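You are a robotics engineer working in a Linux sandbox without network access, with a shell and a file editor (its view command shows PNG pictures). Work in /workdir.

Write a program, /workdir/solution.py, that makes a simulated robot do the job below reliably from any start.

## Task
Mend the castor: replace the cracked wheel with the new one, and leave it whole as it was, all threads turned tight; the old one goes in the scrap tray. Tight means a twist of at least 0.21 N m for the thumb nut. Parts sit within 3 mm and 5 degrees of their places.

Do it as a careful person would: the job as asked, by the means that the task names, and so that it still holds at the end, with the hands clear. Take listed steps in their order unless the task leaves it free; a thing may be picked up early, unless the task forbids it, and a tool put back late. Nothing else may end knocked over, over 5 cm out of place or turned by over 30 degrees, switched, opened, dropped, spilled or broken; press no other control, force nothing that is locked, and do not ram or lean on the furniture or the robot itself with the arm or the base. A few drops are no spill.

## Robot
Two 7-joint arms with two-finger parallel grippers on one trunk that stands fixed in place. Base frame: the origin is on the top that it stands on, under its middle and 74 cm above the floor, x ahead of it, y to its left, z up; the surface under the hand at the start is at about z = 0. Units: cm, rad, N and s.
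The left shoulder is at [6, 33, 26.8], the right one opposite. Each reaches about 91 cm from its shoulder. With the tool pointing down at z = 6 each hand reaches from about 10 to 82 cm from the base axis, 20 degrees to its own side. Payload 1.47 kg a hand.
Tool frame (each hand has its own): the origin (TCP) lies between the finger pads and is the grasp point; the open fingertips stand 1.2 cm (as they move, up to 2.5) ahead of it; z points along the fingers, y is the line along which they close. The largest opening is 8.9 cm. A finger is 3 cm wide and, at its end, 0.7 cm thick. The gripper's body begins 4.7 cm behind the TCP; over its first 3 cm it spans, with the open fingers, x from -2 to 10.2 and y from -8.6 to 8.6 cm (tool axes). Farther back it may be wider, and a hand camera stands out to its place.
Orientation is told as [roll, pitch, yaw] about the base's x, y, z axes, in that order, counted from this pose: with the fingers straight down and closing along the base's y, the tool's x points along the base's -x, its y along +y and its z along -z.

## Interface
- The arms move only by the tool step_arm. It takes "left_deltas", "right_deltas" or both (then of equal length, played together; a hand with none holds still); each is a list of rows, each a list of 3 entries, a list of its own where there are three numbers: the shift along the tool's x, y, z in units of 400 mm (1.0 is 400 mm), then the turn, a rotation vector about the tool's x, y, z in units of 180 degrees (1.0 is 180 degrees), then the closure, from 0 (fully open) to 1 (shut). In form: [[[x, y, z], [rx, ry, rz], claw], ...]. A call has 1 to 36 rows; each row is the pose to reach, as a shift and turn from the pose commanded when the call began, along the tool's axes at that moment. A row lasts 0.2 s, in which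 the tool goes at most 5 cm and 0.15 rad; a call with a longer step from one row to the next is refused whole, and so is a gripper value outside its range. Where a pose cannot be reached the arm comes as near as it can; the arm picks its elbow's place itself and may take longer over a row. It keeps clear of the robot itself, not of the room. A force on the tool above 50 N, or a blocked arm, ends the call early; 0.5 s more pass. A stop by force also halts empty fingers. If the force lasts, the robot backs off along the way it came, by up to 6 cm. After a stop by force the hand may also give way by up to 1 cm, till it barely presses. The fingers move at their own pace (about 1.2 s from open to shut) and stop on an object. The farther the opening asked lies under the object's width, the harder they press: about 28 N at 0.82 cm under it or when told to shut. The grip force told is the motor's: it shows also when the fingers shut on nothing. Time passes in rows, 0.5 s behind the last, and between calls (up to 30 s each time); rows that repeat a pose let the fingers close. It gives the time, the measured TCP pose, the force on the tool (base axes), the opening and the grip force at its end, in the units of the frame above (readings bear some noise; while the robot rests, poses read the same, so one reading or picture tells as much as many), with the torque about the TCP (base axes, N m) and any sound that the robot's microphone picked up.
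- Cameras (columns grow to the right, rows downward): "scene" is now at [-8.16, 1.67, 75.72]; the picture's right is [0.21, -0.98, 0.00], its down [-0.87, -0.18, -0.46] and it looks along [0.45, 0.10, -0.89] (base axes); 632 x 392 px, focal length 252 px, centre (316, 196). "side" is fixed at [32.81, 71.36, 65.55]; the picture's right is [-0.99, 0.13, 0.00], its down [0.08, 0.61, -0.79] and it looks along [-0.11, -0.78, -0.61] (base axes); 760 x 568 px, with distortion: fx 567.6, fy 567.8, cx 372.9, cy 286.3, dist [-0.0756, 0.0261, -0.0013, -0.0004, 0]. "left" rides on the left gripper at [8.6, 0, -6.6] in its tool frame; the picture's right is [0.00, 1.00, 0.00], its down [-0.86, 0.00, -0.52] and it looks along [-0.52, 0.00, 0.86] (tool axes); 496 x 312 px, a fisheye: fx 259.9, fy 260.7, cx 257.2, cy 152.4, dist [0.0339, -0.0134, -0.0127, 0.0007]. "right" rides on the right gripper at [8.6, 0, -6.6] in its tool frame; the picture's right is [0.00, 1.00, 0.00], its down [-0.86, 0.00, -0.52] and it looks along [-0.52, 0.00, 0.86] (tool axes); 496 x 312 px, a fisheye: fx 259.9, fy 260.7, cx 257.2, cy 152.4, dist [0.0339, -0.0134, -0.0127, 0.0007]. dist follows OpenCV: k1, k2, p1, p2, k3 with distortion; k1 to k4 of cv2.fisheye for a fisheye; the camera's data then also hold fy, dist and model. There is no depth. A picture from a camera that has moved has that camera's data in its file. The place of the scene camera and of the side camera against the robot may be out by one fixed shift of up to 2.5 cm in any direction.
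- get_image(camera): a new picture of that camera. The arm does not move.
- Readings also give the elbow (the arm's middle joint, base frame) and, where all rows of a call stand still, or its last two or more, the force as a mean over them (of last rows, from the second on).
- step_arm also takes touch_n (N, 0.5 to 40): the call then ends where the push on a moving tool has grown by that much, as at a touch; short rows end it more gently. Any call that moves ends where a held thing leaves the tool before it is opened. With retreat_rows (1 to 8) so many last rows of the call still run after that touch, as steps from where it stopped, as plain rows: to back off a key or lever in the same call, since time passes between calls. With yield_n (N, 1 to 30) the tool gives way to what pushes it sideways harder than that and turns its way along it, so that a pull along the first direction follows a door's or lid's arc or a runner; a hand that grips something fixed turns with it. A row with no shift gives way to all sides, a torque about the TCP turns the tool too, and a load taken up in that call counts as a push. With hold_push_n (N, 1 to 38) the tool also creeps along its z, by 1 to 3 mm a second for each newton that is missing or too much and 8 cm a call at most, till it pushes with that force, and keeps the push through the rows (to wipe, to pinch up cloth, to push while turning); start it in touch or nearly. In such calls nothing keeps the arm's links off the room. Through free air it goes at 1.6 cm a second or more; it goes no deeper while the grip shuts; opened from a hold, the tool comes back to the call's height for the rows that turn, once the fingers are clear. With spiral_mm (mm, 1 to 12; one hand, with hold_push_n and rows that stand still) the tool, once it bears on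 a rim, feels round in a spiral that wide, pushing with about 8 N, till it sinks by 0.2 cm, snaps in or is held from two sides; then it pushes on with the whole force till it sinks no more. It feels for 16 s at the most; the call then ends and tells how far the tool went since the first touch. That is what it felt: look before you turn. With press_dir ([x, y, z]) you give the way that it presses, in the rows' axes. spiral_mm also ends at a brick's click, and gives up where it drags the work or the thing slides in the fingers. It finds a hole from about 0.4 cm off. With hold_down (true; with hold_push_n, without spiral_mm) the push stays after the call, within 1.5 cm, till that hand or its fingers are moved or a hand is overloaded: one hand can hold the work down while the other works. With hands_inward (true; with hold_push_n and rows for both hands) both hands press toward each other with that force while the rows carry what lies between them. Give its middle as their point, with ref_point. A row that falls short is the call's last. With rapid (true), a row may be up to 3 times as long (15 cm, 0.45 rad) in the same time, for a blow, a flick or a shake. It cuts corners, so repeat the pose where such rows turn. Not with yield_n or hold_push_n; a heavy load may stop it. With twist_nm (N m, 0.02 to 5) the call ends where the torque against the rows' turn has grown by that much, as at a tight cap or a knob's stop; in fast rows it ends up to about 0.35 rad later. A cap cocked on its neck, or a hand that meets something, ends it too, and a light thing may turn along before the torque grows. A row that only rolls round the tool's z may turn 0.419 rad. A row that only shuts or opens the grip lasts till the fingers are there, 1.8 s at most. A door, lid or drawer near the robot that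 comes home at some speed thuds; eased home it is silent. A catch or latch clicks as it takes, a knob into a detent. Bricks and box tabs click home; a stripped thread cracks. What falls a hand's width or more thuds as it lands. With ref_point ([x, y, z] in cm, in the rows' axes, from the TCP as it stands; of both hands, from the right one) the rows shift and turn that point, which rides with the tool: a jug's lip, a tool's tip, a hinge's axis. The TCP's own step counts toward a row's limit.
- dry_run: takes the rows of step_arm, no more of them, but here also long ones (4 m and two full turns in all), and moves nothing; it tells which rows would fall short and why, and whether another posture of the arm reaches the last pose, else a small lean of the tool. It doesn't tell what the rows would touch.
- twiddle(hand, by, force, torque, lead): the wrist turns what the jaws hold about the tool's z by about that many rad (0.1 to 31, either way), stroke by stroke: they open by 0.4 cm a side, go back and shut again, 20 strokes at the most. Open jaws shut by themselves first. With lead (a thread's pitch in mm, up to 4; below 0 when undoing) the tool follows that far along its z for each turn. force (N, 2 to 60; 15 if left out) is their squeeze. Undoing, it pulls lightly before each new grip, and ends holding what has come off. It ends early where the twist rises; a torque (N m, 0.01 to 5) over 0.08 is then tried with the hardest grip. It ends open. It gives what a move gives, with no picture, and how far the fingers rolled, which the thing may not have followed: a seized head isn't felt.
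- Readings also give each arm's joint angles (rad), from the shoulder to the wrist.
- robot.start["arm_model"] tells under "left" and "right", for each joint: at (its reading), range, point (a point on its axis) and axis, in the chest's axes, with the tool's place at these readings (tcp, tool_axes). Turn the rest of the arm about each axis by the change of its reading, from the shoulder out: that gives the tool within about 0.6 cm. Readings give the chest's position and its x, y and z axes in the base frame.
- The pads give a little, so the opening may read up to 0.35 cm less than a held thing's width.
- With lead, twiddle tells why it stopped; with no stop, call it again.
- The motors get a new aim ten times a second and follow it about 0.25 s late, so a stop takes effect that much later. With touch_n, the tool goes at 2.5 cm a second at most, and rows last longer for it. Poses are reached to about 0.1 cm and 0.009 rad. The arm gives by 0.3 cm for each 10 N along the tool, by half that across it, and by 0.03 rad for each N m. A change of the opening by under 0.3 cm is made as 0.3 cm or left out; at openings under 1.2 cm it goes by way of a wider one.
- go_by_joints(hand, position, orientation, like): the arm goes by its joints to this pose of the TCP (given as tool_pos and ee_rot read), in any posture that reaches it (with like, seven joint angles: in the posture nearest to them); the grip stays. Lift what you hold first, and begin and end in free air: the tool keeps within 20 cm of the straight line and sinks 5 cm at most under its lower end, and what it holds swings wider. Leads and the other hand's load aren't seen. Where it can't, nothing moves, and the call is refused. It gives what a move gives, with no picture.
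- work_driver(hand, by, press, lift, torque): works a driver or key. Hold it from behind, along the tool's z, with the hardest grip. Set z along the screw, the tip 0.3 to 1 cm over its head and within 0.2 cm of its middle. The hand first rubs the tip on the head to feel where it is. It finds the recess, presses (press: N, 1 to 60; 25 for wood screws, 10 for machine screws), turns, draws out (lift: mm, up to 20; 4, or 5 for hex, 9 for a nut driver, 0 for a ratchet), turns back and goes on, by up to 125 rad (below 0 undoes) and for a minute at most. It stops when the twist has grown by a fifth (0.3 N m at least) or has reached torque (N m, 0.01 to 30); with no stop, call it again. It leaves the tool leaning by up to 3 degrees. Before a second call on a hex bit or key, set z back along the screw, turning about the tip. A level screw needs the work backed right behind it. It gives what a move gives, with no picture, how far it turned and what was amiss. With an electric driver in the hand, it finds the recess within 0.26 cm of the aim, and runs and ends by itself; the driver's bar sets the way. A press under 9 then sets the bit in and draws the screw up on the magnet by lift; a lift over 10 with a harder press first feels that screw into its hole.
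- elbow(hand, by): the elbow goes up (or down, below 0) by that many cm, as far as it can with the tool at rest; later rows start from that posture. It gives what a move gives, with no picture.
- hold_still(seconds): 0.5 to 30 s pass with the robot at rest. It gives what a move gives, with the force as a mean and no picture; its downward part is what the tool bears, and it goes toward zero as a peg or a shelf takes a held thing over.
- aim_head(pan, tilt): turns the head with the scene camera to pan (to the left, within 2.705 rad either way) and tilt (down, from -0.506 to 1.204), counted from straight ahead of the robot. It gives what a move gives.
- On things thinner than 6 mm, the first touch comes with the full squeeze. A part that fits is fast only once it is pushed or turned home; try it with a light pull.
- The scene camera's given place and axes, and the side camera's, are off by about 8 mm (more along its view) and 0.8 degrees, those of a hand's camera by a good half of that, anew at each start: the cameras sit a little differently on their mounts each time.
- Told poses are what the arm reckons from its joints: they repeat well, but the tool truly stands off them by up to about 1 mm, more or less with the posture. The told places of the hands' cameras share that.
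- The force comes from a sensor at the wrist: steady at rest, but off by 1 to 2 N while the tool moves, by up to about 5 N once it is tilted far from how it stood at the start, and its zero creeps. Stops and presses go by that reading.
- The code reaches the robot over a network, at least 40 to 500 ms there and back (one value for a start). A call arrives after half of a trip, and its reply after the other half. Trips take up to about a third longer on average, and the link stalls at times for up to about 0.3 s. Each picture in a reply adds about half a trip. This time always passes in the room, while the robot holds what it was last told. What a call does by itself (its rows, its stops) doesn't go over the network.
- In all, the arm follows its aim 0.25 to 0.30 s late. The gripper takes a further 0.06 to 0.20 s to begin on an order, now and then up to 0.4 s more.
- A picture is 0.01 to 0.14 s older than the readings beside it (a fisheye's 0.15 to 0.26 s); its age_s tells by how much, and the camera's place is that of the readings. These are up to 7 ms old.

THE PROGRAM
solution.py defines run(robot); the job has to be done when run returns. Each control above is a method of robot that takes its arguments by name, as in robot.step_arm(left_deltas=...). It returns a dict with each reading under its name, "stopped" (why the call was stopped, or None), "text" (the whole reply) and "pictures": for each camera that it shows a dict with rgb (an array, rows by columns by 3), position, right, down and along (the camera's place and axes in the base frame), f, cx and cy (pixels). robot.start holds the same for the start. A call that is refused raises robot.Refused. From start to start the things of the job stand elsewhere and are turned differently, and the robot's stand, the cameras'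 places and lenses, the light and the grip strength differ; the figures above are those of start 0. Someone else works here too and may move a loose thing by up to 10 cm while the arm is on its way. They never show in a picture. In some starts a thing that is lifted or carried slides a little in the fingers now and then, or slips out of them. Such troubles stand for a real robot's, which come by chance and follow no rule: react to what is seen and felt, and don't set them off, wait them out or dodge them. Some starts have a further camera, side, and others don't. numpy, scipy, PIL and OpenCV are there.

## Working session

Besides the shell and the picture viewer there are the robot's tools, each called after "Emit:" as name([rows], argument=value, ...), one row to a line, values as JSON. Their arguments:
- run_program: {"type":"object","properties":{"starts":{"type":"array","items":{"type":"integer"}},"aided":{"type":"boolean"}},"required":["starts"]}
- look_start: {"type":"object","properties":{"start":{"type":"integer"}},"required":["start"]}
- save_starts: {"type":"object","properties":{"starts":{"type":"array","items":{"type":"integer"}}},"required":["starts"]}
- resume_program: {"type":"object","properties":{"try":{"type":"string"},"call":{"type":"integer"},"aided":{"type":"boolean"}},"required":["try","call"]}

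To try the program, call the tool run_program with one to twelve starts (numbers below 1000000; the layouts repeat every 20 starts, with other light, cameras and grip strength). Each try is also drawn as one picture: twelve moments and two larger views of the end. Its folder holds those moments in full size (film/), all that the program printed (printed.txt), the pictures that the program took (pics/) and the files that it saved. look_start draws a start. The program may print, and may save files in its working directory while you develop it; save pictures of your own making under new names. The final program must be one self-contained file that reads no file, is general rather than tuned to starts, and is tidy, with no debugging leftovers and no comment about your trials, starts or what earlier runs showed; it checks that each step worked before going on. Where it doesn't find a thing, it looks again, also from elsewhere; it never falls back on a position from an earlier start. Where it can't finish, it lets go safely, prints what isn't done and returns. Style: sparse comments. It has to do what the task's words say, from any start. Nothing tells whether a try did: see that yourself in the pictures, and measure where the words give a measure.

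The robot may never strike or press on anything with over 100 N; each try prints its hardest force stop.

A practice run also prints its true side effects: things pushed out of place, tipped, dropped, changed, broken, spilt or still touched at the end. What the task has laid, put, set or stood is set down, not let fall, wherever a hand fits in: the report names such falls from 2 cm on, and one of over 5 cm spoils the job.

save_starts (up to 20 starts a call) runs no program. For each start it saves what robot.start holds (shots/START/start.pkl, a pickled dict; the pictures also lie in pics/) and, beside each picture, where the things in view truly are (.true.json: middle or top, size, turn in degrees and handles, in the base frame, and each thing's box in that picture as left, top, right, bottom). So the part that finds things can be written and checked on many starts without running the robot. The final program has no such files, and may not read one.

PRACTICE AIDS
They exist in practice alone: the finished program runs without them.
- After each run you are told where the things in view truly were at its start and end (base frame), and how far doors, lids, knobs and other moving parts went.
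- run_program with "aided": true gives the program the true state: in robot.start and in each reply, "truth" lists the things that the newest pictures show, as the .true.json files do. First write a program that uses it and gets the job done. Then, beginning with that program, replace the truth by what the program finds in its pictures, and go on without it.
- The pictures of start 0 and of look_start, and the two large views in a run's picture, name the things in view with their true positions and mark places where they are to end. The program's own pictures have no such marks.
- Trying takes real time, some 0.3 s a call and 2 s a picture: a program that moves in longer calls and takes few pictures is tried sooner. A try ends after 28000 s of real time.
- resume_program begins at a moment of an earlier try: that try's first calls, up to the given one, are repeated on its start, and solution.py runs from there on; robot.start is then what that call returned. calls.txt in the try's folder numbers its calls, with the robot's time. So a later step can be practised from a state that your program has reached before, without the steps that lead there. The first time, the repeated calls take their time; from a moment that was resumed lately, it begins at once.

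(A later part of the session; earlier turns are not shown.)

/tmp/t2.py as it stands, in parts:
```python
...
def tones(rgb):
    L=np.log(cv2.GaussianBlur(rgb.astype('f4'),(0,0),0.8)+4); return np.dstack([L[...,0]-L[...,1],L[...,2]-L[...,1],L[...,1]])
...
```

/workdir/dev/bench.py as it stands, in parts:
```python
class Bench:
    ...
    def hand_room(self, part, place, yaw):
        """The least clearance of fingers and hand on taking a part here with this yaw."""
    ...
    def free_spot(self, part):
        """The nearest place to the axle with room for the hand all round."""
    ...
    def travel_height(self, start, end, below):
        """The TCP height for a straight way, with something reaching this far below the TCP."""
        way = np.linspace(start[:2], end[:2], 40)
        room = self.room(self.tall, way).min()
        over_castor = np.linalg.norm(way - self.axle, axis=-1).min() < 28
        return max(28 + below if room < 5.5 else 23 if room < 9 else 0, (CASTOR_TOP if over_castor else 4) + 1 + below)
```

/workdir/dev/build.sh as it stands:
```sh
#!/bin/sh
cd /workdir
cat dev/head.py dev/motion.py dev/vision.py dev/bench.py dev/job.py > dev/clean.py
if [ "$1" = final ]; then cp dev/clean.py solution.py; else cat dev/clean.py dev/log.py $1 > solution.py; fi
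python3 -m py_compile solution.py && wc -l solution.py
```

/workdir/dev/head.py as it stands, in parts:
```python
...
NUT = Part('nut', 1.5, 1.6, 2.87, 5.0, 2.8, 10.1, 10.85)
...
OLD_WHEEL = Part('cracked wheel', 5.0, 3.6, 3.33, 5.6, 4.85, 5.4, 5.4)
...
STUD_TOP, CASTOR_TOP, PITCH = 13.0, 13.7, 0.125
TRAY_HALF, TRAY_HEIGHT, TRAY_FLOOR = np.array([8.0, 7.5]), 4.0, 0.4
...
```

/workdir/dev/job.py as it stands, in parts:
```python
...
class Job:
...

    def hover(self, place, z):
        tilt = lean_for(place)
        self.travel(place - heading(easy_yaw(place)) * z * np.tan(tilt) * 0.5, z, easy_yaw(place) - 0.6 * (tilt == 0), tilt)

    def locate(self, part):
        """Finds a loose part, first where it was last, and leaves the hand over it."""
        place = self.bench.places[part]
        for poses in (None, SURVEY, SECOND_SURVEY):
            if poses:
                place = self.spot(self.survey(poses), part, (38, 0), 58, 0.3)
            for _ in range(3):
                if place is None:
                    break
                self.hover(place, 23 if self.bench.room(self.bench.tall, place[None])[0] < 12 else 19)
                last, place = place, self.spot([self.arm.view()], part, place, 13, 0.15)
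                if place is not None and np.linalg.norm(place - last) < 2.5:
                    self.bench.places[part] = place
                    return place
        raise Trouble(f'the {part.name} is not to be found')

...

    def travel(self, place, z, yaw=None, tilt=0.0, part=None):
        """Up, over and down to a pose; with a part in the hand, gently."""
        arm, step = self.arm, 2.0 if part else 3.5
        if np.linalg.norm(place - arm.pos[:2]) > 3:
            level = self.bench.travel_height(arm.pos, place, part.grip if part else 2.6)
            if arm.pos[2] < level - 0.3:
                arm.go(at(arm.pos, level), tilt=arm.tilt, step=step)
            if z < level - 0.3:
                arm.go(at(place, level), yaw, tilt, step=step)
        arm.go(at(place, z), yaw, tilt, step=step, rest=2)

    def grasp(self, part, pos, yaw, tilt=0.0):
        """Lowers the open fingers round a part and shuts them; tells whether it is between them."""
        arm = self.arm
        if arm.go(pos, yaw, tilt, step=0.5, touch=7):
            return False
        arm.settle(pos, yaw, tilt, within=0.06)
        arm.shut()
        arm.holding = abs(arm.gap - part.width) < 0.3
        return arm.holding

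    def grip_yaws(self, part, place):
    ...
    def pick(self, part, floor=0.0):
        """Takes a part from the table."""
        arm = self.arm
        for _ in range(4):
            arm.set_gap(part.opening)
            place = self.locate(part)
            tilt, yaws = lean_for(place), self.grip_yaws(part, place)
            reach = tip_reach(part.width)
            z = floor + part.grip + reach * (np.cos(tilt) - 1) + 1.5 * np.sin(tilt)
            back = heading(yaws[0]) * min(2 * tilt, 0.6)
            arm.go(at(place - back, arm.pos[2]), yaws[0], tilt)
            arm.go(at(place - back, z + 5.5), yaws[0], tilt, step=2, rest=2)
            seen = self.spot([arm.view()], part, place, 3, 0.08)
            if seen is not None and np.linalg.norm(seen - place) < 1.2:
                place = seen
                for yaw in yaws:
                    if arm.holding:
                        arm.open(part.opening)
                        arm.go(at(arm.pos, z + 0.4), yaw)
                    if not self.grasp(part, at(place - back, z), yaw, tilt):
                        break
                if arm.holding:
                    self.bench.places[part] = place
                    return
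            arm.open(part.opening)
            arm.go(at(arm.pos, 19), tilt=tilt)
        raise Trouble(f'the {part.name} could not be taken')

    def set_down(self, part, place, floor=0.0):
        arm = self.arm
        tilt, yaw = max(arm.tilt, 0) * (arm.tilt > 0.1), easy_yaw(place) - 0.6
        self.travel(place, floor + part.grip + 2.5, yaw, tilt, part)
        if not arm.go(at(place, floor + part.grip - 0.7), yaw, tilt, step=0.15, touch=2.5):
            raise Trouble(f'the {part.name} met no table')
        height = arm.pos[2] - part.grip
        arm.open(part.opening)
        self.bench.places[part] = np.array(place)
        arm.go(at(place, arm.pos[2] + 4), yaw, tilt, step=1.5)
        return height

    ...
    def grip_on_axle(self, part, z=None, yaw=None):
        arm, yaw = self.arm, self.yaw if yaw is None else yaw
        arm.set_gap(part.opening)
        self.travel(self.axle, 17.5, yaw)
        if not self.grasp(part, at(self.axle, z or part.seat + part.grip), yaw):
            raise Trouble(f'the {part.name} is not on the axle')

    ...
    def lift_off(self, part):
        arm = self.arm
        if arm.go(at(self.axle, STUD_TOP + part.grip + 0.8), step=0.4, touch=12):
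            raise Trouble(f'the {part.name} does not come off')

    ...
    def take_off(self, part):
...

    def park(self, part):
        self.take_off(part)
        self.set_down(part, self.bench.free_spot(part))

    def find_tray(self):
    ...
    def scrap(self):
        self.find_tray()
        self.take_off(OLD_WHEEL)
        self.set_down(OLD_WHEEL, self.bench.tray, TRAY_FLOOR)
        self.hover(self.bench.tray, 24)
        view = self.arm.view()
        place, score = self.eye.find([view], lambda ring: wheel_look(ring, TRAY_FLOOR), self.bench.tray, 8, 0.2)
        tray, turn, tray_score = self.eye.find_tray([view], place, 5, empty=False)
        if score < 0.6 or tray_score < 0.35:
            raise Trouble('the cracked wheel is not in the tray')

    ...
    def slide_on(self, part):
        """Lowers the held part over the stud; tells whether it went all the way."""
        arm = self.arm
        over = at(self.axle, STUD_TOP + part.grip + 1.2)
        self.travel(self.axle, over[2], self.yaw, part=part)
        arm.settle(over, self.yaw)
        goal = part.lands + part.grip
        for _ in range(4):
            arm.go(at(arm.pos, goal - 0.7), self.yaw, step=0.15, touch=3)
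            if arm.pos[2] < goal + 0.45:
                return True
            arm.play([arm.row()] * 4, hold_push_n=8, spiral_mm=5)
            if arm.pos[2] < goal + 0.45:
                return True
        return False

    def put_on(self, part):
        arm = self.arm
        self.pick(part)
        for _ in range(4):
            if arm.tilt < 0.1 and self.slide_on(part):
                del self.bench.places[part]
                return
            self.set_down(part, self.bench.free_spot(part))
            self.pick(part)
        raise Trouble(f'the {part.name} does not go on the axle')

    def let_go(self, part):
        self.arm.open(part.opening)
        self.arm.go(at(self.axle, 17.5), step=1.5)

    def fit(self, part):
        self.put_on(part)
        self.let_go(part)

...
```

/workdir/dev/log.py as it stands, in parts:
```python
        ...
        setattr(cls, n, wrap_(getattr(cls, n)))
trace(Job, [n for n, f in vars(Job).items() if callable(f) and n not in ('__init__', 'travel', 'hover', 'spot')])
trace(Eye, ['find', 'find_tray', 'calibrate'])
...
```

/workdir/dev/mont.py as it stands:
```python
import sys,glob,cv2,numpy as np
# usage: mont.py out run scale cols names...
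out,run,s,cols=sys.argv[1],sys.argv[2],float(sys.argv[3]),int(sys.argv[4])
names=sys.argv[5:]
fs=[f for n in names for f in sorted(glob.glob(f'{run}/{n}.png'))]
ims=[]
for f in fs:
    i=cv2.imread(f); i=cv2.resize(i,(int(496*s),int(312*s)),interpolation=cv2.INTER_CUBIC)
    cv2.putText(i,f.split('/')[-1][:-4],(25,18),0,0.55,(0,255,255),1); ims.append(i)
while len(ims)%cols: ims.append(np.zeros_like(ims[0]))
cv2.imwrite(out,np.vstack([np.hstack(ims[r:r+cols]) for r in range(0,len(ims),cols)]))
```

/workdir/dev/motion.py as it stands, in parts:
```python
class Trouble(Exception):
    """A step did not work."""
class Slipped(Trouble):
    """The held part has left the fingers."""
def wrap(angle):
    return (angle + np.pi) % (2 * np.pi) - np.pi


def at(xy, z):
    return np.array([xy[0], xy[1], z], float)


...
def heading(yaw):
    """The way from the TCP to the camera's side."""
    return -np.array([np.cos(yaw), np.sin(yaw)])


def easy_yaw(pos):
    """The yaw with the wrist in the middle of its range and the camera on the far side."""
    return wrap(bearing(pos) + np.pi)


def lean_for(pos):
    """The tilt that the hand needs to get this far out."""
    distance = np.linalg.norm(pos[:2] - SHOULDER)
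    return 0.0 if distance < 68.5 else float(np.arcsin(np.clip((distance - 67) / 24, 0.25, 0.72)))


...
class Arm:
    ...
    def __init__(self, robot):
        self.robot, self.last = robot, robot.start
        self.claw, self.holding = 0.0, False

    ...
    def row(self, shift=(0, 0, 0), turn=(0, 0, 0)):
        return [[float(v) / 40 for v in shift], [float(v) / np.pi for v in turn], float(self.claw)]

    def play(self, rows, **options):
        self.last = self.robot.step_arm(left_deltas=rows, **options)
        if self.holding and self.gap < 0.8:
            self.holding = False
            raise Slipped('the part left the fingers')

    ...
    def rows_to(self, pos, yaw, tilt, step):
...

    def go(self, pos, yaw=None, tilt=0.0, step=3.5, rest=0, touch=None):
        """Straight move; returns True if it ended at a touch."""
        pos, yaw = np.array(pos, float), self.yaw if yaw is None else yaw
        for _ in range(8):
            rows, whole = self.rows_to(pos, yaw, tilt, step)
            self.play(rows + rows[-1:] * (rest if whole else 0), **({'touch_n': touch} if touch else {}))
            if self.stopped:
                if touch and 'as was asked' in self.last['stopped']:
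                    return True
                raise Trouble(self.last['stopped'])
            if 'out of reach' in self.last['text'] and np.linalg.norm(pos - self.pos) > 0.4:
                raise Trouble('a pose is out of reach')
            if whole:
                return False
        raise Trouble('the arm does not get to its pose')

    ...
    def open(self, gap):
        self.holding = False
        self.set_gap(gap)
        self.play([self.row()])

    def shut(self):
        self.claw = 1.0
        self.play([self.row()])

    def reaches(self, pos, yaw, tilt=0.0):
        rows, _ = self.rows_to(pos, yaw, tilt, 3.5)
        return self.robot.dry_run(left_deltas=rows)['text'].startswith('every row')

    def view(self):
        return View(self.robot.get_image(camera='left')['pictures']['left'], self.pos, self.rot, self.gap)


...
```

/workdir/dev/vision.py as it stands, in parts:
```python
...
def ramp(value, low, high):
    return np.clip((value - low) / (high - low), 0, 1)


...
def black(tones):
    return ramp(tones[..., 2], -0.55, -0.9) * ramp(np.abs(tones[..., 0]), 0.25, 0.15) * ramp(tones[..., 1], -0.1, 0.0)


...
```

Emit:
run_program(starts=[0,3,5], aided=true)

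```text
start 0: the program ran to its end; ended at 445 s after 219 calls; force stops 0; side effects: none; picture: runs/014_start0/film.png
truly, at the start (base frame, cm): new wheel middle [30.7, -20.9, 1.8], turned 149.0 degrees; thread guard middle [32.9, -4.9, 9.6], turned -90.0 degrees; thumb nut middle [32.9, -4.9, 10.9], turned -90.0 degrees; axle cap middle [32.9, -4.9, 12.8], turned -90.0 degrees; cracked wheel middle [32.9, -4.9, 7.2], turned -90.0 degrees; castor scrap top [32.9, 25.1, 0.4], turned -90.0 degrees; leaflet middle [55.0, -25.1, 13.3], turned -80.0 degrees; scrap tray middle [32.9, 25.1, 2.0], turned -90.0 degrees
truly, at the end (base frame, cm): new wheel middle [32.8, -4.9, 7.2], turned -159.0 degrees; thread guard middle [32.9, -4.9, 9.6], turned -40.0 degrees; thumb nut middle [50.1, 17.3, 0.8], turned -180.0 degrees; axle cap middle [51.0, 8.1, 0.9], turned -65.0 degrees; cracked wheel middle [32.8, 24.8, 2.2], turned -53.0 degrees; castor scrap top [32.9, 25.1, 0.4], turned -90.0 degrees; scrap tray middle [32.9, 25.1, 2.0], turned -90.0 degrees
Stopped: the part left the fingers. Not done: tighten the nut; press on the cap.

start 3: the program ran to its end; ended at 402 s after 224 calls; force stops 0; side effects: none; picture: runs/014_start3/film.png
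truly, at the start (base frame, cm): new wheel middle [31.2, -38.5, 1.8], turned -40.0 degrees; thread guard middle [32.9, -4.9, 9.6], turned -90.0 degrees; thumb nut middle [32.9, -4.9, 10.9], turned -90.0 degrees; axle cap middle [32.9, -4.9, 12.8], turned -90.0 degrees; cracked wheel middle [32.9, -4.9, 7.2], turned -90.0 degrees; castor scrap top [32.9, 25.1, 0.4], turned -90.0 degrees; leaflet middle [55.2, -29.2, 13.3], turned -90.0 degrees; scrap tray middle [32.9, 25.1, 2.0], turned -90.0 degrees
truly, at the end (base frame, cm): new wheel middle [32.9, -4.9, 7.2], turned 9.0 degrees; thread guard middle [58.9, 7.0, 0.5], turned -61.0 degrees; thumb nut middle [51.0, 12.0, 0.8], turned -154.0 degrees; axle cap middle [51.0, 3.0, 0.9], turned -69.0 degrees; cracked wheel middle [33.3, 24.8, 2.2], turned -52.0 degrees; castor scrap top [32.9, 25.1, 0.4], turned -90.0 degrees; leaflet middle [55.2, -29.2, 13.3], turned -90.0 degrees
Stopped: the guard could not be taken. Not done: fit the guard; tighten the nut; press on the cap.

start 5: the program ran to its end; ended at 264 s after 147 calls; force stops 0; side effects: none; picture: runs/014_start5/film.png
truly, at the start (base frame, cm): new wheel middle [12.0, -14.4, 1.8], turned 117.0 degrees; thread guard middle [27.9, -4.9, 9.6], turned -90.0 degrees; thumb nut middle [27.9, -4.9, 10.9], turned -90.0 degrees; axle cap middle [27.9, -4.9, 12.8], turned -90.0 degrees; cracked wheel middle [27.9, -4.9, 7.2], turned -90.0 degrees; castor scrap top [27.9, 25.1, 0.4], turned -90.0 degrees; leaflet middle [50.2, -22.9, 13.3], turned -92.0 degrees; scrap tray middle [27.9, 25.1, 2.0], turned -90.0 degrees
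truly, at the end (base frame, cm): new wheel middle [12.0, -14.4, 1.8], turned 117.0 degrees; thread guard middle [44.1, 21.1, 0.5], turned -47.0 degrees; thumb nut middle [46.2, 11.0, 0.8], turned -155.0 degrees; axle cap middle [28.1, -22.0, 0.9], turned -96.0 degrees; cracked wheel middle [28.0, 24.8, 2.2], turned -50.0 degrees; castor scrap top [27.9, 25.1, 0.4], turned -90.0 degrees
Stopped: a pose is out of reach. Not done: fit the new wheel; fit the guard; tighten the nut; press on the cap.
```

```bash
cd /workdir && tail -32 runs/014_start0/log.txt | cut -c1-330; echo; tail -26 runs/014_start3/log.txt | cut -c1-330; echo; tail -9 runs/014_start5/log.txt | cut -c1-430
```

```text
  [202] t=416 n=2 p=[32.92, -4.85, 22.92] r=[0.0, 0.007, 1.59] F=[0.2, 0.5, -0.2] Mz=0.0 gap=4.99 j7=-0.616  
  [203] t=419 n=8 p=[49.98, 16.91, 23.06] r=[-0.002, -0.002, 2.19] F=[0.7, 0.2, -0.1] Mz=-0.01 gap=4.99 j7=-0.6  
  [204] t=422 n=4 p=[50.05, 17.04, 18.96] r=[-0.002, -0.002, 2.19] F=[0.2, 0.5, 0.2] Mz=0.01 gap=4.99 j7=-0.588  
  [205] pic 16 
===== find nut_look -> ([50. 17.],0.98)
==== locate -> [50. 17.]
#### grip_yaws nut [50. 17.]
  [206] dry every row is in reach
  [207] dry every row is in reach
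==== grip_yaws -> (2.79,1.22)
  [208] t=424 n=5 p=[49.98, 17.07, 18.96] r=[0.005, -0.003, 2.803] F=[0.4, 0.3, 0.1] Mz=0.01 gap=4.99 j7=0.016  
  [209] t=426 n=8 p=[49.99, 16.98, 8.36] r=[0.002, 0.0, 2.791] F=[0.2, 0.5, 0.2] Mz=0.02 gap=4.99 j7=0.08  
  [210] pic 17 
==== find nut_look -> ([49.97 17.02],0.96)
#### grasp nut [49.97 17.02  2.8 ] 2.79 0.00
  [211] t=430 n=12 p=[49.99, 17.08, 2.79] r=[0.002, 0.0, 2.791] F=[0.4, 0.3, 0.1] Mz=0.01 gap=4.99 j7=0.134 {'touch_n': 7} 
  [212] t=432 n=1 p=[49.99, 17.09, 2.8] r=[0.002, 0.0, 2.791] F=[0.3, 0.4, 0.1] Mz=0.01 gap=2.75 j7=0.134   T:thumb nut[50.0, 17.1, 0.8]t0y-177.0
==== grasp -> True
  [213] t=433 n=1 p=[49.99, 17.09, 2.8] r=[0.002, 0.0, 2.791] F=[0.3, 0.4, 0.0] Mz=0.01 gap=4.99 j7=0.134   T:thumb nut[50.0, 17.0, 0.8]t0y-177.0
  [214] t=437 n=12 p=[50.04, 17.04, 3.13] r=[0.002, 0.0, 1.22] F=[0.3, 0.4, 0.1] Mz=0.02 gap=4.99 j7=-1.283  
#### grasp nut [49.97 17.02  2.8 ] 1.22 0.00
  [215] t=438 n=1 p=[49.93, 17.02, 2.83] r=[0.002, 0.0, 1.222] F=[0.4, 0.6, -0.1] Mz=0.01 gap=4.99 j7=-1.274 {'touch_n': 7} 
  [216] t=439 n=1 p=[49.96, 17.03, 2.85] r=[-0.003, -0.003, 1.222] F=[0.2, 0.3, 0.1] Mz=0.01 gap=2.75 j7=-1.269   T:thumb nut[50.0, 17.1, 0.8]t0y-178.0
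==== grasp -> True
### slide_on nut
  [217] t=441 n=11 p=[49.89, 16.96, 10.66] r=[-0.005, -0.003, 1.22] F=[0.4, 0.5, 0.0] Mz=0.01 gap=0.0 j7=-1.417  stopped in row 5 (left hand): the held thing left the tool; the commanded pose is now the measured one T:thumb nut[50.1, 17.3, 0.8]t0y-180.0
!!! slide_on Slipped('the part left the fingers')
!! put_on Slipped('the part left the fingers')
! screw_on Slipped('the part left the fingers')
# clear_away
  [218] t=442 n=1 p=[49.91, 16.97, 10.66] r=[-0.003, -0.003, 1.222] F=[0.5, 0.4, 0.0] Mz=0.01 gap=2.49 j7=-1.417  
  [219] t=444 n=7 p=[49.82, 16.95, 33.96] r=[-0.005, -0.003, 1.222] F=[0.4, 0.5, 0.1] Mz=0.01 gap=2.49 j7=-1.599  

  [210] t=387 n=8 p=[59.1, 6.9, 7.95] r=[0.0, 0.004, 2.681] F=[0.9, 0.2, 0.4] Mz=-0.01 gap=7.12 j7=0.127  
  [211] pic 21 
==== find guard_look -> ([59.63  7.05],0.26)
  [212] t=388 n=1 p=[59.11, 6.9, 7.98] r=[0.0, 0.004, 2.681] F=[0.8, 0.3, 0.3] Mz=-0.01 gap=7.12 j7=0.127  
  [213] t=390 n=4 p=[59.03, 6.88, 19.09] r=[-0.003, 0.0, 2.681] F=[0.8, 0.1, 0.4] Mz=-0.02 gap=7.12 j7=0.094  
#### locate guard
  [214] t=392 n=7 p=[59.08, 6.98, 18.93] r=[0.002, -0.004, 2.085] F=[0.7, -0.1, 0.2] Mz=-0.02 gap=7.12 j7=-0.478  
  [215] pic 22 
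===== find guard_look -> ([59.04  6.98],0.83)
==== locate -> [59.04  6.98]
#### grip_yaws guard [59.04  6.98]
  [216] dry every row is in reach
  [217] dry every row is in reach
==== grip_yaws -> (2.69,1.11)
  [218] t=394 n=5 p=[59.08, 6.96, 18.91] r=[0.003, 0.004, 2.69] F=[0.6, 0.4, 0.3] Mz=-0.01 gap=7.12 j7=0.094  
  [219] t=396 n=8 p=[58.98, 7.01, 7.99] r=[0.001, 0.0, 2.679] F=[0.8, 0.4, 0.3] Mz=-0.02 gap=7.12 j7=0.115  
  [220] pic 23 
==== find guard_look -> ([59.36  7.  ],0.39)
  [221] t=398 n=1 p=[58.98, 7.01, 7.98] r=[0.001, 0.0, 2.679] F=[0.9, 0.3, 0.3] Mz=-0.02 gap=7.12 j7=0.115  
  [222] t=399 n=4 p=[58.93, 7.0, 18.95] r=[-0.002, -0.003, 2.679] F=[0.7, 0.2, 0.2] Mz=-0.01 gap=7.12 j7=0.084  
!!! pick Trouble('the guard could not be taken')
!! put_on Trouble('the guard could not be taken')
! fit Trouble('the guard could not be taken')
# clear_away
  [223] t=400 n=1 p=[58.98, 7.0, 18.97] r=[-0.002, -0.002, 2.679] F=[0.7, 0.3, 0.1] Mz=-0.02 gap=8.88 j7=0.084  
  [224] t=402 n=5 p=[59.0, 7.04, 34.01] r=[-0.002, -0.002, 2.679] F=[0.7, 0.3, -0.1] Mz=-0.01 gap=8.88 j7=0.065  

#### locate new wheel
  [145] t=262 n=15 p=[12.85, -11.64, 23.14] r=[-0.007, 0.002, 1.168] F=[0.2, 0.2, -0.2] Mz=-0.02 gap=5.64 j7=-0.592  left hand out of reach, approached as far as the arm can: row 13 (row 13: the arm would meet the other arm; short by 3.0 cm and 0.07 rad)
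!!!! locate Trouble('a pose is out of reach')
!!! pick Trouble('a pose is out of reach')
!! put_on Trouble('a pose is out of reach')
! fit Trouble('a pose is out of reach')
# clear_away
  [146] t=263 n=1 p=[12.87, -11.62, 23.13] r=[-0.007, 0.002, 1.169] F=[0.2, 0.1, -0.2] Mz=-0.01 gap=8.13 j7=-0.592  
  [147] t=264 n=4 p=[12.94, -11.61, 33.99] r=[0.0, -0.002, 1.169] F=[0.1, 0.1, -0.1] Mz=-0.01 gap=8.13 j7=-0.611  
```

```bash
cd /workdir && python3 dev/mont.py /tmp/a.png runs/014_start3/pics 0.75 5 '0[5-9]*left' '[1-9]*left'; grep -v "^  \[" runs/014_start3/log.txt | grep "find\|calib\|spot" | cut -c1-150 | head -40
```

```text
== find castor_look -> ([33.06 -4.91],0.62)
== find wheel_look -> ([ 31.45 -38.7 ],0.86)
== find_tray (38,0) -> ([33.2 25.2],1.57,0.78)
=== find <lambda> -> ([32.54 -4.94],0.55)
=== find <lambda> -> ([32.93 -5.4 ],0.65)
=== find <lambda> -> ([32.54 -4.91],0.48)
=== find <lambda> -> ([33.06 -4.48],0.63)
=== find <lambda> -> ([33.4 -5. ],0.65)
=== find <lambda> -> ([32.97 -4.49],0.63)
== calibrate [33.06 -4.91] -> ([32.96 -4.94],0.18)
== find wheel_look -> ([ 31.31 -38.7 ],0.95)
== free_spot -> [51.  3.]
== free_spot -> [51. 12.]
== free_spot -> [59.  7.]
## find_tray
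=== find_tray [33.2 25.2] -> ([33.2 24.8],1.57,0.72)
== find <lambda> -> ([33.38 24.73],0.81)
== find_tray [33.38 24.73] -> ([32.98 25.13],1.57,0.71)
===== find wheel_look -> ([ 31.26 -38.55],1.00)
==== find wheel_look -> ([ 31.26 -38.54],1.00)
=== free_spot -> [49. 22.]
===== find wheel_look -> ([49.35 21.49],0.99)
==== find wheel_look -> ([49.28 21.51],0.96)
===== find guard_look -> ([59.06  6.97],0.74)
==== find guard_look -> ([59.58  7.02],0.28)
===== find guard_look -> ([59.02  6.96],0.89)
==== find guard_look -> ([59.05  7.05],0.60)
===== find guard_look -> ([59.04  6.97],0.87)
==== find guard_look -> ([59.63  7.05],0.26)
===== find guard_look -> ([59.04  6.98],0.83)
==== find guard_look -> ([59.36  7.  ],0.39)
```

View /tmp/a.png

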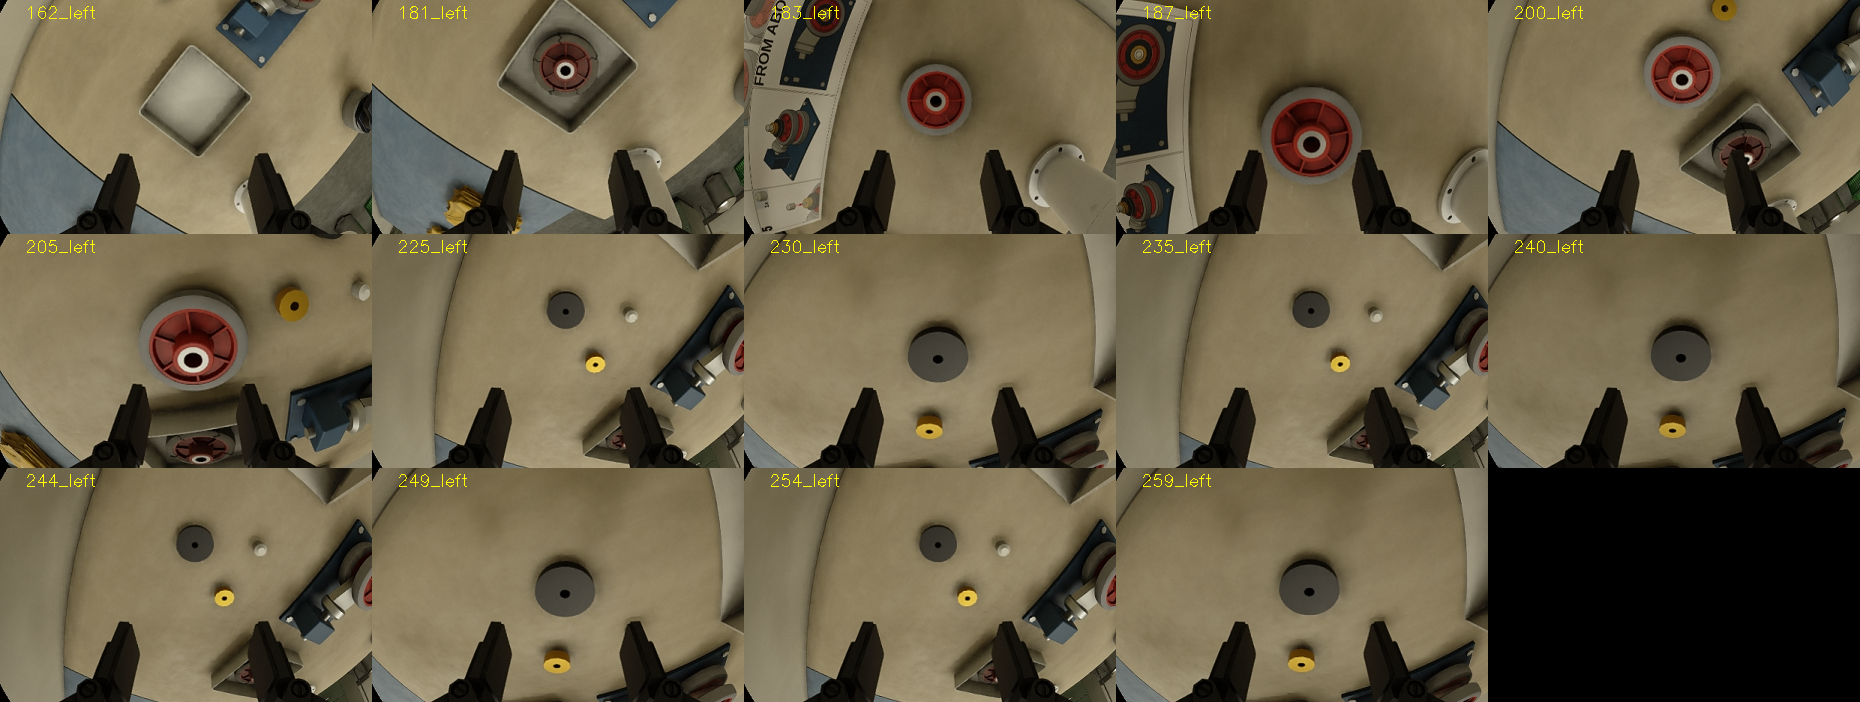

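```bash
cd /workdir && python3 - <<'E'
def sub(f,a,b,n=1):
    s=open(f).read(); assert s.count(a)>=1,(f,a); open(f,'w').write(s.replace(a,b) if n==0 else s.replace(a,b,n))
sub('dev/vision.py',"ramp(tones[..., 2], -0.55, -0.9) * ramp(np.abs(tones[..., 0]), 0.25, 0.15) * ramp(tones[..., 1], -0.1, 0.0)",
 "ramp(tones[..., 2] - 2 * np.minimum(tones[..., 1], 0.2), -0.5, -0.8) * ramp(np.abs(tones[..., 0]), 0.25, 0.15)")
sub('dev/motion.py',"self.claw, self.holding = 0.0, False","self.claw, self.holding = 0.0, None")
sub('dev/motion.py',"""        if self.holding and self.gap < 0.8:
            self.holding = False
            raise Slipped('the part left the fingers')""","""        if self.holding and (self.gap < self.holding.width - 0.6 or 'left the tool' in (self.last['stopped'] or '')):
            part, self.holding = self.holding, None
            raise Slipped(f'the {part.name} left the fingers')""")
sub('dev/motion.py',"        self.holding = False\n        self.set_gap","        self.holding = None\n        self.set_gap")
sub('dev/motion.py',"""    def shut(self):
        self.claw = 1.0
        self.play([self.row()])
""","""    def shut(self, part=None):
        \"\"\"Shuts the fingers; tells whether they hold the part.\"\"\"
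        self.claw = 1.0
        self.play([self.row()])
        self.holding = part if part and abs(self.gap - part.width) < 0.3 else None
        return self.holding is not None
""")
J='dev/job.py'
sub(J,"""        arm.shut()
        arm.holding = abs(arm.gap - part.width) < 0.3
        return arm.holding
""","        return arm.shut(part)\n")
sub(J,"""        arm.shut()
        arm.holding = abs(arm.gap - NUT.width) < 0.3
        if not arm.holding:
""","        if not arm.shut(NUT):\n")
s=open(J).read()
a=s.index("    def hover(self"); b=s.index("    def locate(")
s=s[:a]+'''    def hover(self, part, place, z):
        """Brings the hand over a place, or as near as the arm can, with the camera on it."""
        arm, bench, tilt = self.arm, self.bench, lean_for(place)
        wrists = np.arange(-4, 5) * 0.6 if tilt == 0 else np.array([0, -0.4, 0.4])
        yaws = sorted(easy_yaw(place) + wrists, key=lambda yaw: 0.1 * abs(wrap(yaw - easy_yaw(place) + 0.6))
                      - min(bench.hand_room(part, place, yaw), 3))
        self.rise(place)
        inward = (self.axle - place) / max(np.linalg.norm(self.axle - place), 1)
        for back in (0, 5, 10):
            for yaw in yaws[:5]:
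                over = place + inward * back - heading(yaw) * z * np.tan(tilt) * 0.5
                if arm.reaches(at(over, z), yaw, tilt):
                    self.travel(over, z, yaw, tilt)
                    return
        raise Trouble(f'the {part.name} is out of reach')

'''+s[b:]
a=s.index("    def travel(self"); b=s.index("    def grasp(")
s=s[:a]+'''    def rise(self, place):
        """Goes up to the height that clears the way to a place, and gives that height."""
        arm, part = self.arm, self.arm.holding
        if np.linalg.norm(place - arm.pos[:2]) < 3:
            return 0
        level = self.bench.travel_height(arm.pos, place, part.grip if part else 2.6)
        if arm.pos[2] < level - 0.3:
            arm.go(at(arm.pos, level), tilt=arm.tilt)
        return level

    def travel(self, place, z, yaw=None, tilt=0.0):
        level = self.rise(place)
        if z < level - 0.3:
            self.arm.go(at(place, level), yaw, tilt)
        self.arm.go(at(place, z), yaw, tilt, rest=2)

'''+s[b:]
s=s.replace("self.hover(place, 23","self.hover(part, place, 23").replace("self.hover(self.bench.tray, 24)","self.hover(OLD_WHEEL, self.bench.tray, 24)")
s=s.replace("yaw, tilt, part)","yaw, tilt)").replace("self.yaw, part=part)","self.yaw)")
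s=s.replace('''    def park(self, part):
        self.take_off(part)
        self.set_down(part, self.bench.free_spot(part))
''','''    def remove(self, part, place, floor=0.0):
        """Brings a part from the axle to a place, going after it if it slips."""
        for _ in range(5):
            try:
                if part in self.bench.places:
                    self.pick(part)
                else:
                    self.take_off(part)
                return self.set_down(part, place, floor)
            except Slipped:
                self.after_slip(part)
        raise Trouble(f'the {part.name} keeps slipping')

    def after_slip(self, part):
        arm = self.arm
        arm.open(part.opening)
        self.bench.places.pop(part, None)
        if np.linalg.norm(arm.pos[:2] - self.axle) > 1 or arm.pos[2] - part.grip > STUD_TOP:
            self.bench.places[part] = arm.pos[:2]
        arm.go(at(arm.pos, max(arm.pos[2], 19)), tilt=arm.tilt, rest=3)
        arm.view()

    def park(self, part):
        self.remove(part, self.bench.free_spot(part))
''')
s=s.replace('''        self.take_off(OLD_WHEEL)
        self.set_down(OLD_WHEEL, self.bench.tray, TRAY_FLOOR)
''','''        self.remove(OLD_WHEEL, self.bench.tray, TRAY_FLOOR)
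''')
a=s.index("    def put_on(self"); b=s.index("    def let_go(")
s=s[:a]+'''    def put_on(self, part):
        arm = self.arm
        for _ in range(7):
            try:
                if part in self.bench.places:
                    self.pick(part)
                else:
                    self.grip_on_axle(part, part.lands + part.grip)
                    self.lift_off(part)
                if arm.tilt < 0.1 and self.slide_on(part):
                    self.bench.places.pop(part, None)
                    return
                self.set_down(part, self.bench.free_spot(part))
            except Slipped:
                self.after_slip(part)
        raise Trouble(f'the {part.name} does not go on the axle')

'''+s[b:]
open(J,'w').write(s)
sub('dev/motion.py',"def go(self, pos, yaw=None, tilt=0.0, step=3.5, rest=0, touch=None):","def go(self, pos, yaw=None, tilt=0.0, step=None, rest=0, touch=None):")
sub('dev/motion.py',"self.rows_to(pos, yaw, tilt, step)\n            self.play","self.rows_to(pos, yaw, tilt, step or (2.0 if self.holding else 3.5))\n            self.play")
sub('dev/log.py',"'travel', 'hover', 'spot'","'travel', 'rise', 'spot'")
E
dev/build.sh
```

```text
930 solution.py
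```

Emit:
run_program(starts=[0,1,2,4,5,6,7,11,14,15], aided=true)

```text
start 0: the program ran to its end; ended at 737 s after 404 calls; force stops 0; side effects: none; picture: runs/015_start0/film.png
truly, at the start (base frame, cm): new wheel middle [30.7, -20.9, 1.8], turned 149.0 degrees; thread guard middle [32.9, -4.9, 9.6], turned -90.0 degrees; thumb nut middle [32.9, -4.9, 10.9], turned -90.0 degrees; axle cap middle [32.9, -4.9, 12.8], turned -90.0 degrees; cracked wheel middle [32.9, -4.9, 7.2], turned -90.0 degrees; castor scrap top [32.9, 25.1, 0.4], turned -90.0 degrees; leaflet middle [55.0, -25.1, 13.3], turned -80.0 degrees; scrap tray middle [32.9, 25.1, 2.0], turned -90.0 degrees
truly, at the end (base frame, cm): new wheel middle [32.9, -4.9, 7.2], turned -156.0 degrees; thread guard middle [32.9, -5.0, 9.6], turned -34.0 degrees; thumb nut middle [32.9, -4.9, 10.9], turned 106.0 degrees; axle cap middle [51.0, 8.1, 0.9], turned -65.0 degrees; cracked wheel middle [33.2, 24.8, 2.2], turned -55.0 degrees; castor scrap top [32.9, 25.1, 0.4], turned -90.0 degrees; scrap tray middle [32.9, 25.1, 2.0], turned -90.0 degrees; leaflet middle [55.0, -25.1, 13.3], turned -80.0 degrees
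Stopped: the cap is not to be found. Not done: press on the cap.

start 1: the program ran to its end; ended at 454 s after 240 calls; force stops 0; side effects: none; picture: runs/015_start1/film.png
truly, at the start (base frame, cm): new wheel middle [42.8, -23.0, 1.8], turned -162.0 degrees; thread guard middle [32.9, -4.9, 9.6], turned -90.0 degrees; thumb nut middle [32.9, -4.9, 10.9], turned -90.0 degrees; axle cap middle [32.9, -4.9, 12.8], turned -90.0 degrees; cracked wheel middle [32.9, -4.9, 7.2], turned -90.0 degrees; castor scrap top [32.9, 25.1, 0.4], turned -90.0 degrees; leaflet middle [62.4, -17.5, 13.3], turned -90.0 degrees; scrap tray middle [32.9, 25.1, 2.0], turned -90.0 degrees
truly, at the end (base frame, cm): new wheel middle [32.9, -4.9, 7.2], turned -93.0 degrees; thread guard middle [32.9, -5.0, 9.6], turned -35.0 degrees; thumb nut middle [32.9, -4.9, 11.5], turned -132.0 degrees; axle cap middle [51.0, 15.0, 0.9], turned -57.0 degrees; cracked wheel middle [33.3, 24.8, 2.2], turned -52.0 degrees; castor scrap top [32.9, 25.1, 0.4], turned -90.0 degrees; leaflet middle [62.4, -17.5, 13.3], turned -90.0 degrees; scrap tray middle [32.9, 25.1, 2.0], turned -90.0 degrees
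Stopped: the nut does not take the thread. Not done: tighten the nut; press on the cap.

start 2: the program ran to its end; ended at 447 s after 242 calls; force stops 0; side effects: none; picture: runs/015_start2/film.png
truly, at the start (base frame, cm): new wheel middle [33.2, -20.5, 1.8], turned -167.0 degrees; thread guard middle [27.9, -4.9, 9.6], turned -90.0 degrees; thumb nut middle [27.9, -4.9, 10.9], turned -90.0 degrees; axle cap middle [27.9, -4.9, 12.8], turned -90.0 degrees; cracked wheel middle [27.9, -4.9, 7.2], turned -90.0 degrees; castor scrap top [27.9, 25.1, 0.4], turned -90.0 degrees; leaflet middle [56.4, -15.3, 13.3], turned -96.0 degrees; scrap tray middle [27.9, 25.1, 2.0], turned -90.0 degrees
truly, at the end (base frame, cm): new wheel middle [27.9, -4.9, 7.2], turned -144.0 degrees; thread guard middle [27.9, -4.9, 9.6], turned -34.0 degrees; thumb nut middle [27.9, -4.9, 11.5], turned -107.0 degrees; axle cap middle [44.2, 17.9, 0.9], turned -50.0 degrees; cracked wheel middle [28.1, 24.8, 2.2], turned -50.0 degrees; castor scrap top [27.9, 25.1, 0.4], turned -90.0 degrees; leaflet middle [56.4, -15.3, 13.3], turned -96.0 degrees; scrap tray middle [27.9, 25.1, 2.0], turned -90.0 degrees
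Stopped: the nut does not take the thread. Not done: tighten the nut; press on the cap.

start 4: the program ran to its end; ended at 339 s after 208 calls; force stops 0; side effects: none; picture: runs/015_start4/film.png
truly, at the start (base frame, cm): new wheel middle [32.2, -22.6, 1.8], turned -144.0 degrees; thread guard middle [32.9, 10.1, 9.6], turned -90.0 degrees; thumb nut middle [32.9, 10.1, 10.9], turned -90.0 degrees; axle cap middle [32.9, 10.1, 12.8], turned -90.0 degrees; cracked wheel middle [32.9, 10.1, 7.2], turned -90.0 degrees; castor scrap top [32.9, 40.1, 0.4], turned -90.0 degrees; leaflet middle [59.3, -2.4, 13.3], turned -82.0 degrees; scrap tray middle [32.9, 40.1, 2.0], turned -90.0 degrees
truly, at the end (base frame, cm): new wheel middle [32.2, -22.6, 1.8], turned -144.0 degrees; thread guard middle [32.9, 10.1, 9.6], turned -90.0 degrees; thumb nut middle [32.9, 10.1, 11.6], turned -39.0 degrees; axle cap middle [32.9, -8.1, 0.9], turned 89.0 degrees; cracked wheel middle [32.9, 10.1, 7.2], turned -90.0 degrees; castor scrap top [32.9, 40.1, 0.4], turned -90.0 degrees; leaflet middle [63.1, -2.3, 13.3], turned -84.0 degrees
Stopped: the nut is not to be found. Not done: undo the nut; take off the guard; put the cracked wheel in the tray; fit the new wheel; fit the guard; tighten the nut; press on the cap.

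start 5: the program ran to its end; ended at 556 s after 323 calls; force stops 0; side effects: none; picture: runs/015_start5/film.png
truly, at the start (base frame, cm): new wheel middle [12.0, -14.4, 1.8], turned 117.0 degrees; thread guard middle [27.9, -4.9, 9.6], turned -90.0 degrees; thumb nut middle [27.9, -4.9, 10.9], turned -90.0 degrees; axle cap middle [27.9, -4.9, 12.8], turned -90.0 degrees; cracked wheel middle [27.9, -4.9, 7.2], turned -90.0 degrees; castor scrap top [27.9, 25.1, 0.4], turned -90.0 degrees; leaflet middle [50.2, -22.9, 13.3], turned -92.0 degrees; scrap tray middle [27.9, 25.1, 2.0], turned -90.0 degrees
truly, at the end (base frame, cm): new wheel middle [27.9, -4.8, 7.2], turned 83.0 degrees; thread guard middle [27.9, -5.0, 9.6], turned -34.0 degrees; thumb nut middle [27.9, -4.9, 10.9], turned -128.0 degrees; axle cap middle [27.9, -4.9, 12.8], turned -33.0 degrees; cracked wheel middle [28.1, 25.2, 2.2], turned -50.0 degrees; castor scrap top [27.9, 25.1, 0.4], turned -90.0 degrees; leaflet middle [50.2, -22.9, 13.3], turned -92.0 degrees; scrap tray middle [27.9, 25.1, 2.0], turned -90.0 degrees
The castor is mended.

start 6: the program ran to its end; ended at 39 s after 24 calls; force stops 0; side effects: none; picture: runs/015_start6/film.png
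truly, at the start (base frame, cm): new wheel middle [36.8, -16.4, 1.8], turned -138.0 degrees; thread guard middle [32.9, 5.1, 9.6], turned -90.0 degrees; thumb nut middle [32.9, 5.1, 10.9], turned -90.0 degrees; axle cap middle [32.9, 5.1, 12.8], turned -90.0 degrees; cracked wheel middle [32.9, 5.1, 7.2], turned -90.0 degrees; castor scrap top [32.9, 35.1, 0.4], turned -90.0 degrees; leaflet middle [63.3, -12.1, 13.3], turned -90.0 degrees; scrap tray middle [32.9, 35.1, 2.0], turned -90.0 degrees
truly, at the end (base frame, cm): new wheel middle [36.8, -16.4, 1.8], turned -138.0 degrees; thread guard middle [32.9, 5.1, 9.6], turned -90.0 degrees; thumb nut middle [32.9, 5.1, 10.9], turned -90.0 degrees; axle cap middle [32.9, 5.1, 12.8], turned -90.0 degrees; cracked wheel middle [32.9, 5.1, 7.2], turned -90.0 degrees; castor scrap top [32.9, 35.1, 0.4], turned -90.0 degrees; scrap tray middle [32.9, 35.1, 2.0], turned -90.0 degrees
Stopped: the castor, the new wheel or the tray is not to be seen. Not done: find the castor; pull off the cap; undo the nut; take off the guard; put the cracked wheel in the tray; fit the new wheel; fit the guard; tighten the nut; press on the cap.

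start 7: the program ran to its end; ended at 475 s after 258 calls; force stops 0; side effects: none; picture: runs/015_start7/film.png
truly, at the start (base frame, cm): new wheel middle [16.1, -6.6, 1.8], turned 82.0 degrees; thread guard middle [27.9, 5.1, 9.6], turned -90.0 degrees; thumb nut middle [27.9, 5.1, 10.9], turned -90.0 degrees; axle cap middle [27.9, 5.1, 12.8], turned -90.0 degrees; cracked wheel middle [27.9, 5.1, 7.2], turned -90.0 degrees; castor scrap top [27.9, 35.1, 0.4], turned -90.0 degrees; leaflet middle [51.1, -5.3, 13.3], turned -90.0 degrees; scrap tray middle [27.9, 35.1, 2.0], turned -90.0 degrees
truly, at the end (base frame, cm): new wheel middle [27.9, 5.1, 7.2], turned 169.0 degrees; thread guard middle [27.8, 5.1, 9.6], turned -101.0 degrees; thumb nut middle [27.9, 5.1, 11.5], turned 91.0 degrees; axle cap middle [29.0, -12.1, 0.9], turned -106.0 degrees; cracked wheel middle [28.4, 34.8, 2.2], turned -33.0 degrees; castor scrap top [27.9, 35.1, 0.4], turned -90.0 degrees; leaflet middle [51.1, -5.3, 13.3], turned -90.0 degrees; scrap tray middle [27.9, 35.1, 2.0], turned -90.0 degrees
Stopped: the nut does not take the thread. Not done: tighten the nut; press on the cap.

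start 11: the program ran to its end; ended at 629 s after 351 calls; force stops 0; side effects: none; picture: runs/015_start11/film.png
truly, at the start (base frame, cm): new wheel middle [21.4, -26.7, 1.8], turned 51.0 degrees; thread guard middle [27.9, -9.9, 9.6], turned -90.0 degrees; thumb nut middle [27.9, -9.9, 10.9], turned -90.0 degrees; axle cap middle [27.9, -9.9, 12.8], turned -90.0 degrees; cracked wheel middle [27.9, -9.9, 7.2], turned -90.0 degrees; castor scrap top [27.9, 20.1, 0.4], turned -90.0 degrees; leaflet middle [55.5, -27.0, 13.3], turned -91.0 degrees; scrap tray middle [27.9, 20.1, 2.0], turned -90.0 degrees
truly, at the end (base frame, cm): new wheel middle [27.8, -9.9, 7.2], turned 61.0 degrees; thread guard middle [28.0, -9.9, 9.6], turned -23.0 degrees; thumb nut middle [27.9, -9.9, 10.9], turned 162.0 degrees; axle cap middle [46.1, 6.0, 0.9], turned -60.0 degrees; cracked wheel middle [28.2, 19.8, 2.2], turned -52.0 degrees; castor scrap top [27.9, 20.1, 0.4], turned -90.0 degrees; scrap tray middle [27.9, 20.1, 2.0], turned -90.0 degrees; leaflet middle [55.5, -27.0, 13.3], turned -91.0 degrees
Stopped: the cap is not to be found. Not done: press on the cap.

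start 14: the program ran to its end; ended at 291 s after 169 calls; force stops 0; side effects: none; picture: runs/015_start14/film.png
truly, at the start (base frame, cm): new wheel middle [13.1, -17.5, 1.8], turned 173.0 degrees; thread guard middle [32.9, 5.1, 9.6], turned -90.0 degrees; thumb nut middle [32.9, 5.1, 10.9], turned -90.0 degrees; axle cap middle [32.9, 5.1, 12.8], turned -90.0 degrees; cracked wheel middle [32.9, 5.1, 7.2], turned -90.0 degrees; castor scrap top [32.9, 35.1, 0.4], turned -90.0 degrees; leaflet middle [53.8, -0.2, 13.3], turned -91.0 degrees; scrap tray middle [32.9, 35.1, 2.0], turned -90.0 degrees
truly, at the end (base frame, cm): new wheel middle [13.1, -17.5, 1.8], turned 173.0 degrees; thread guard middle [33.0, -21.0, 0.5], turned -109.0 degrees; thumb nut middle [49.1, 33.9, 0.8], turned 170.0 degrees; axle cap middle [32.9, -13.0, 0.9], turned -104.0 degrees; cracked wheel middle [32.8, 34.7, 2.2], turned -41.0 degrees; castor scrap top [32.9, 35.1, 0.4], turned -90.0 degrees
Stopped: a pose is out of reach. Not done: fit the new wheel; fit the guard; tighten the nut; press on the cap.

start 15: the program ran to its end; ended at 416 s after 236 calls; force stops 0; side effects: none; picture: runs/015_start15/film.png
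truly, at the start (base frame, cm): new wheel middle [20.7, -32.1, 1.8], turned 143.0 degrees; thread guard middle [27.9, 0.1, 9.6], turned -90.0 degrees; thumb nut middle [27.9, 0.1, 10.9], turned -90.0 degrees; axle cap middle [27.9, 0.1, 12.8], turned -90.0 degrees; cracked wheel middle [27.9, 0.1, 7.2], turned -90.0 degrees; castor scrap top [27.9, 30.1, 0.4], turned -90.0 degrees; leaflet middle [55.7, -6.0, 13.3], turned -88.0 degrees; scrap tray middle [27.9, 30.1, 2.0], turned -90.0 degrees
truly, at the end (base frame, cm): new wheel middle [27.9, 0.1, 7.2], turned 6.0 degrees; thread guard middle [28.0, 0.1, 9.6], turned -35.0 degrees; thumb nut middle [27.9, 0.1, 11.5], turned -103.0 degrees; axle cap middle [28.1, -17.0, 0.9], turned -99.0 degrees; cracked wheel middle [28.1, 30.0, 2.2], turned -41.0 degrees; castor scrap top [27.9, 30.1, 0.4], turned -90.0 degrees; leaflet middle [55.7, -6.0, 13.3], turned -88.0 degrees; scrap tray middle [27.9, 30.1, 2.0], turned -90.0 degrees
Stopped: the nut does not take the thread. Not done: tighten the nut; press on the cap.
```

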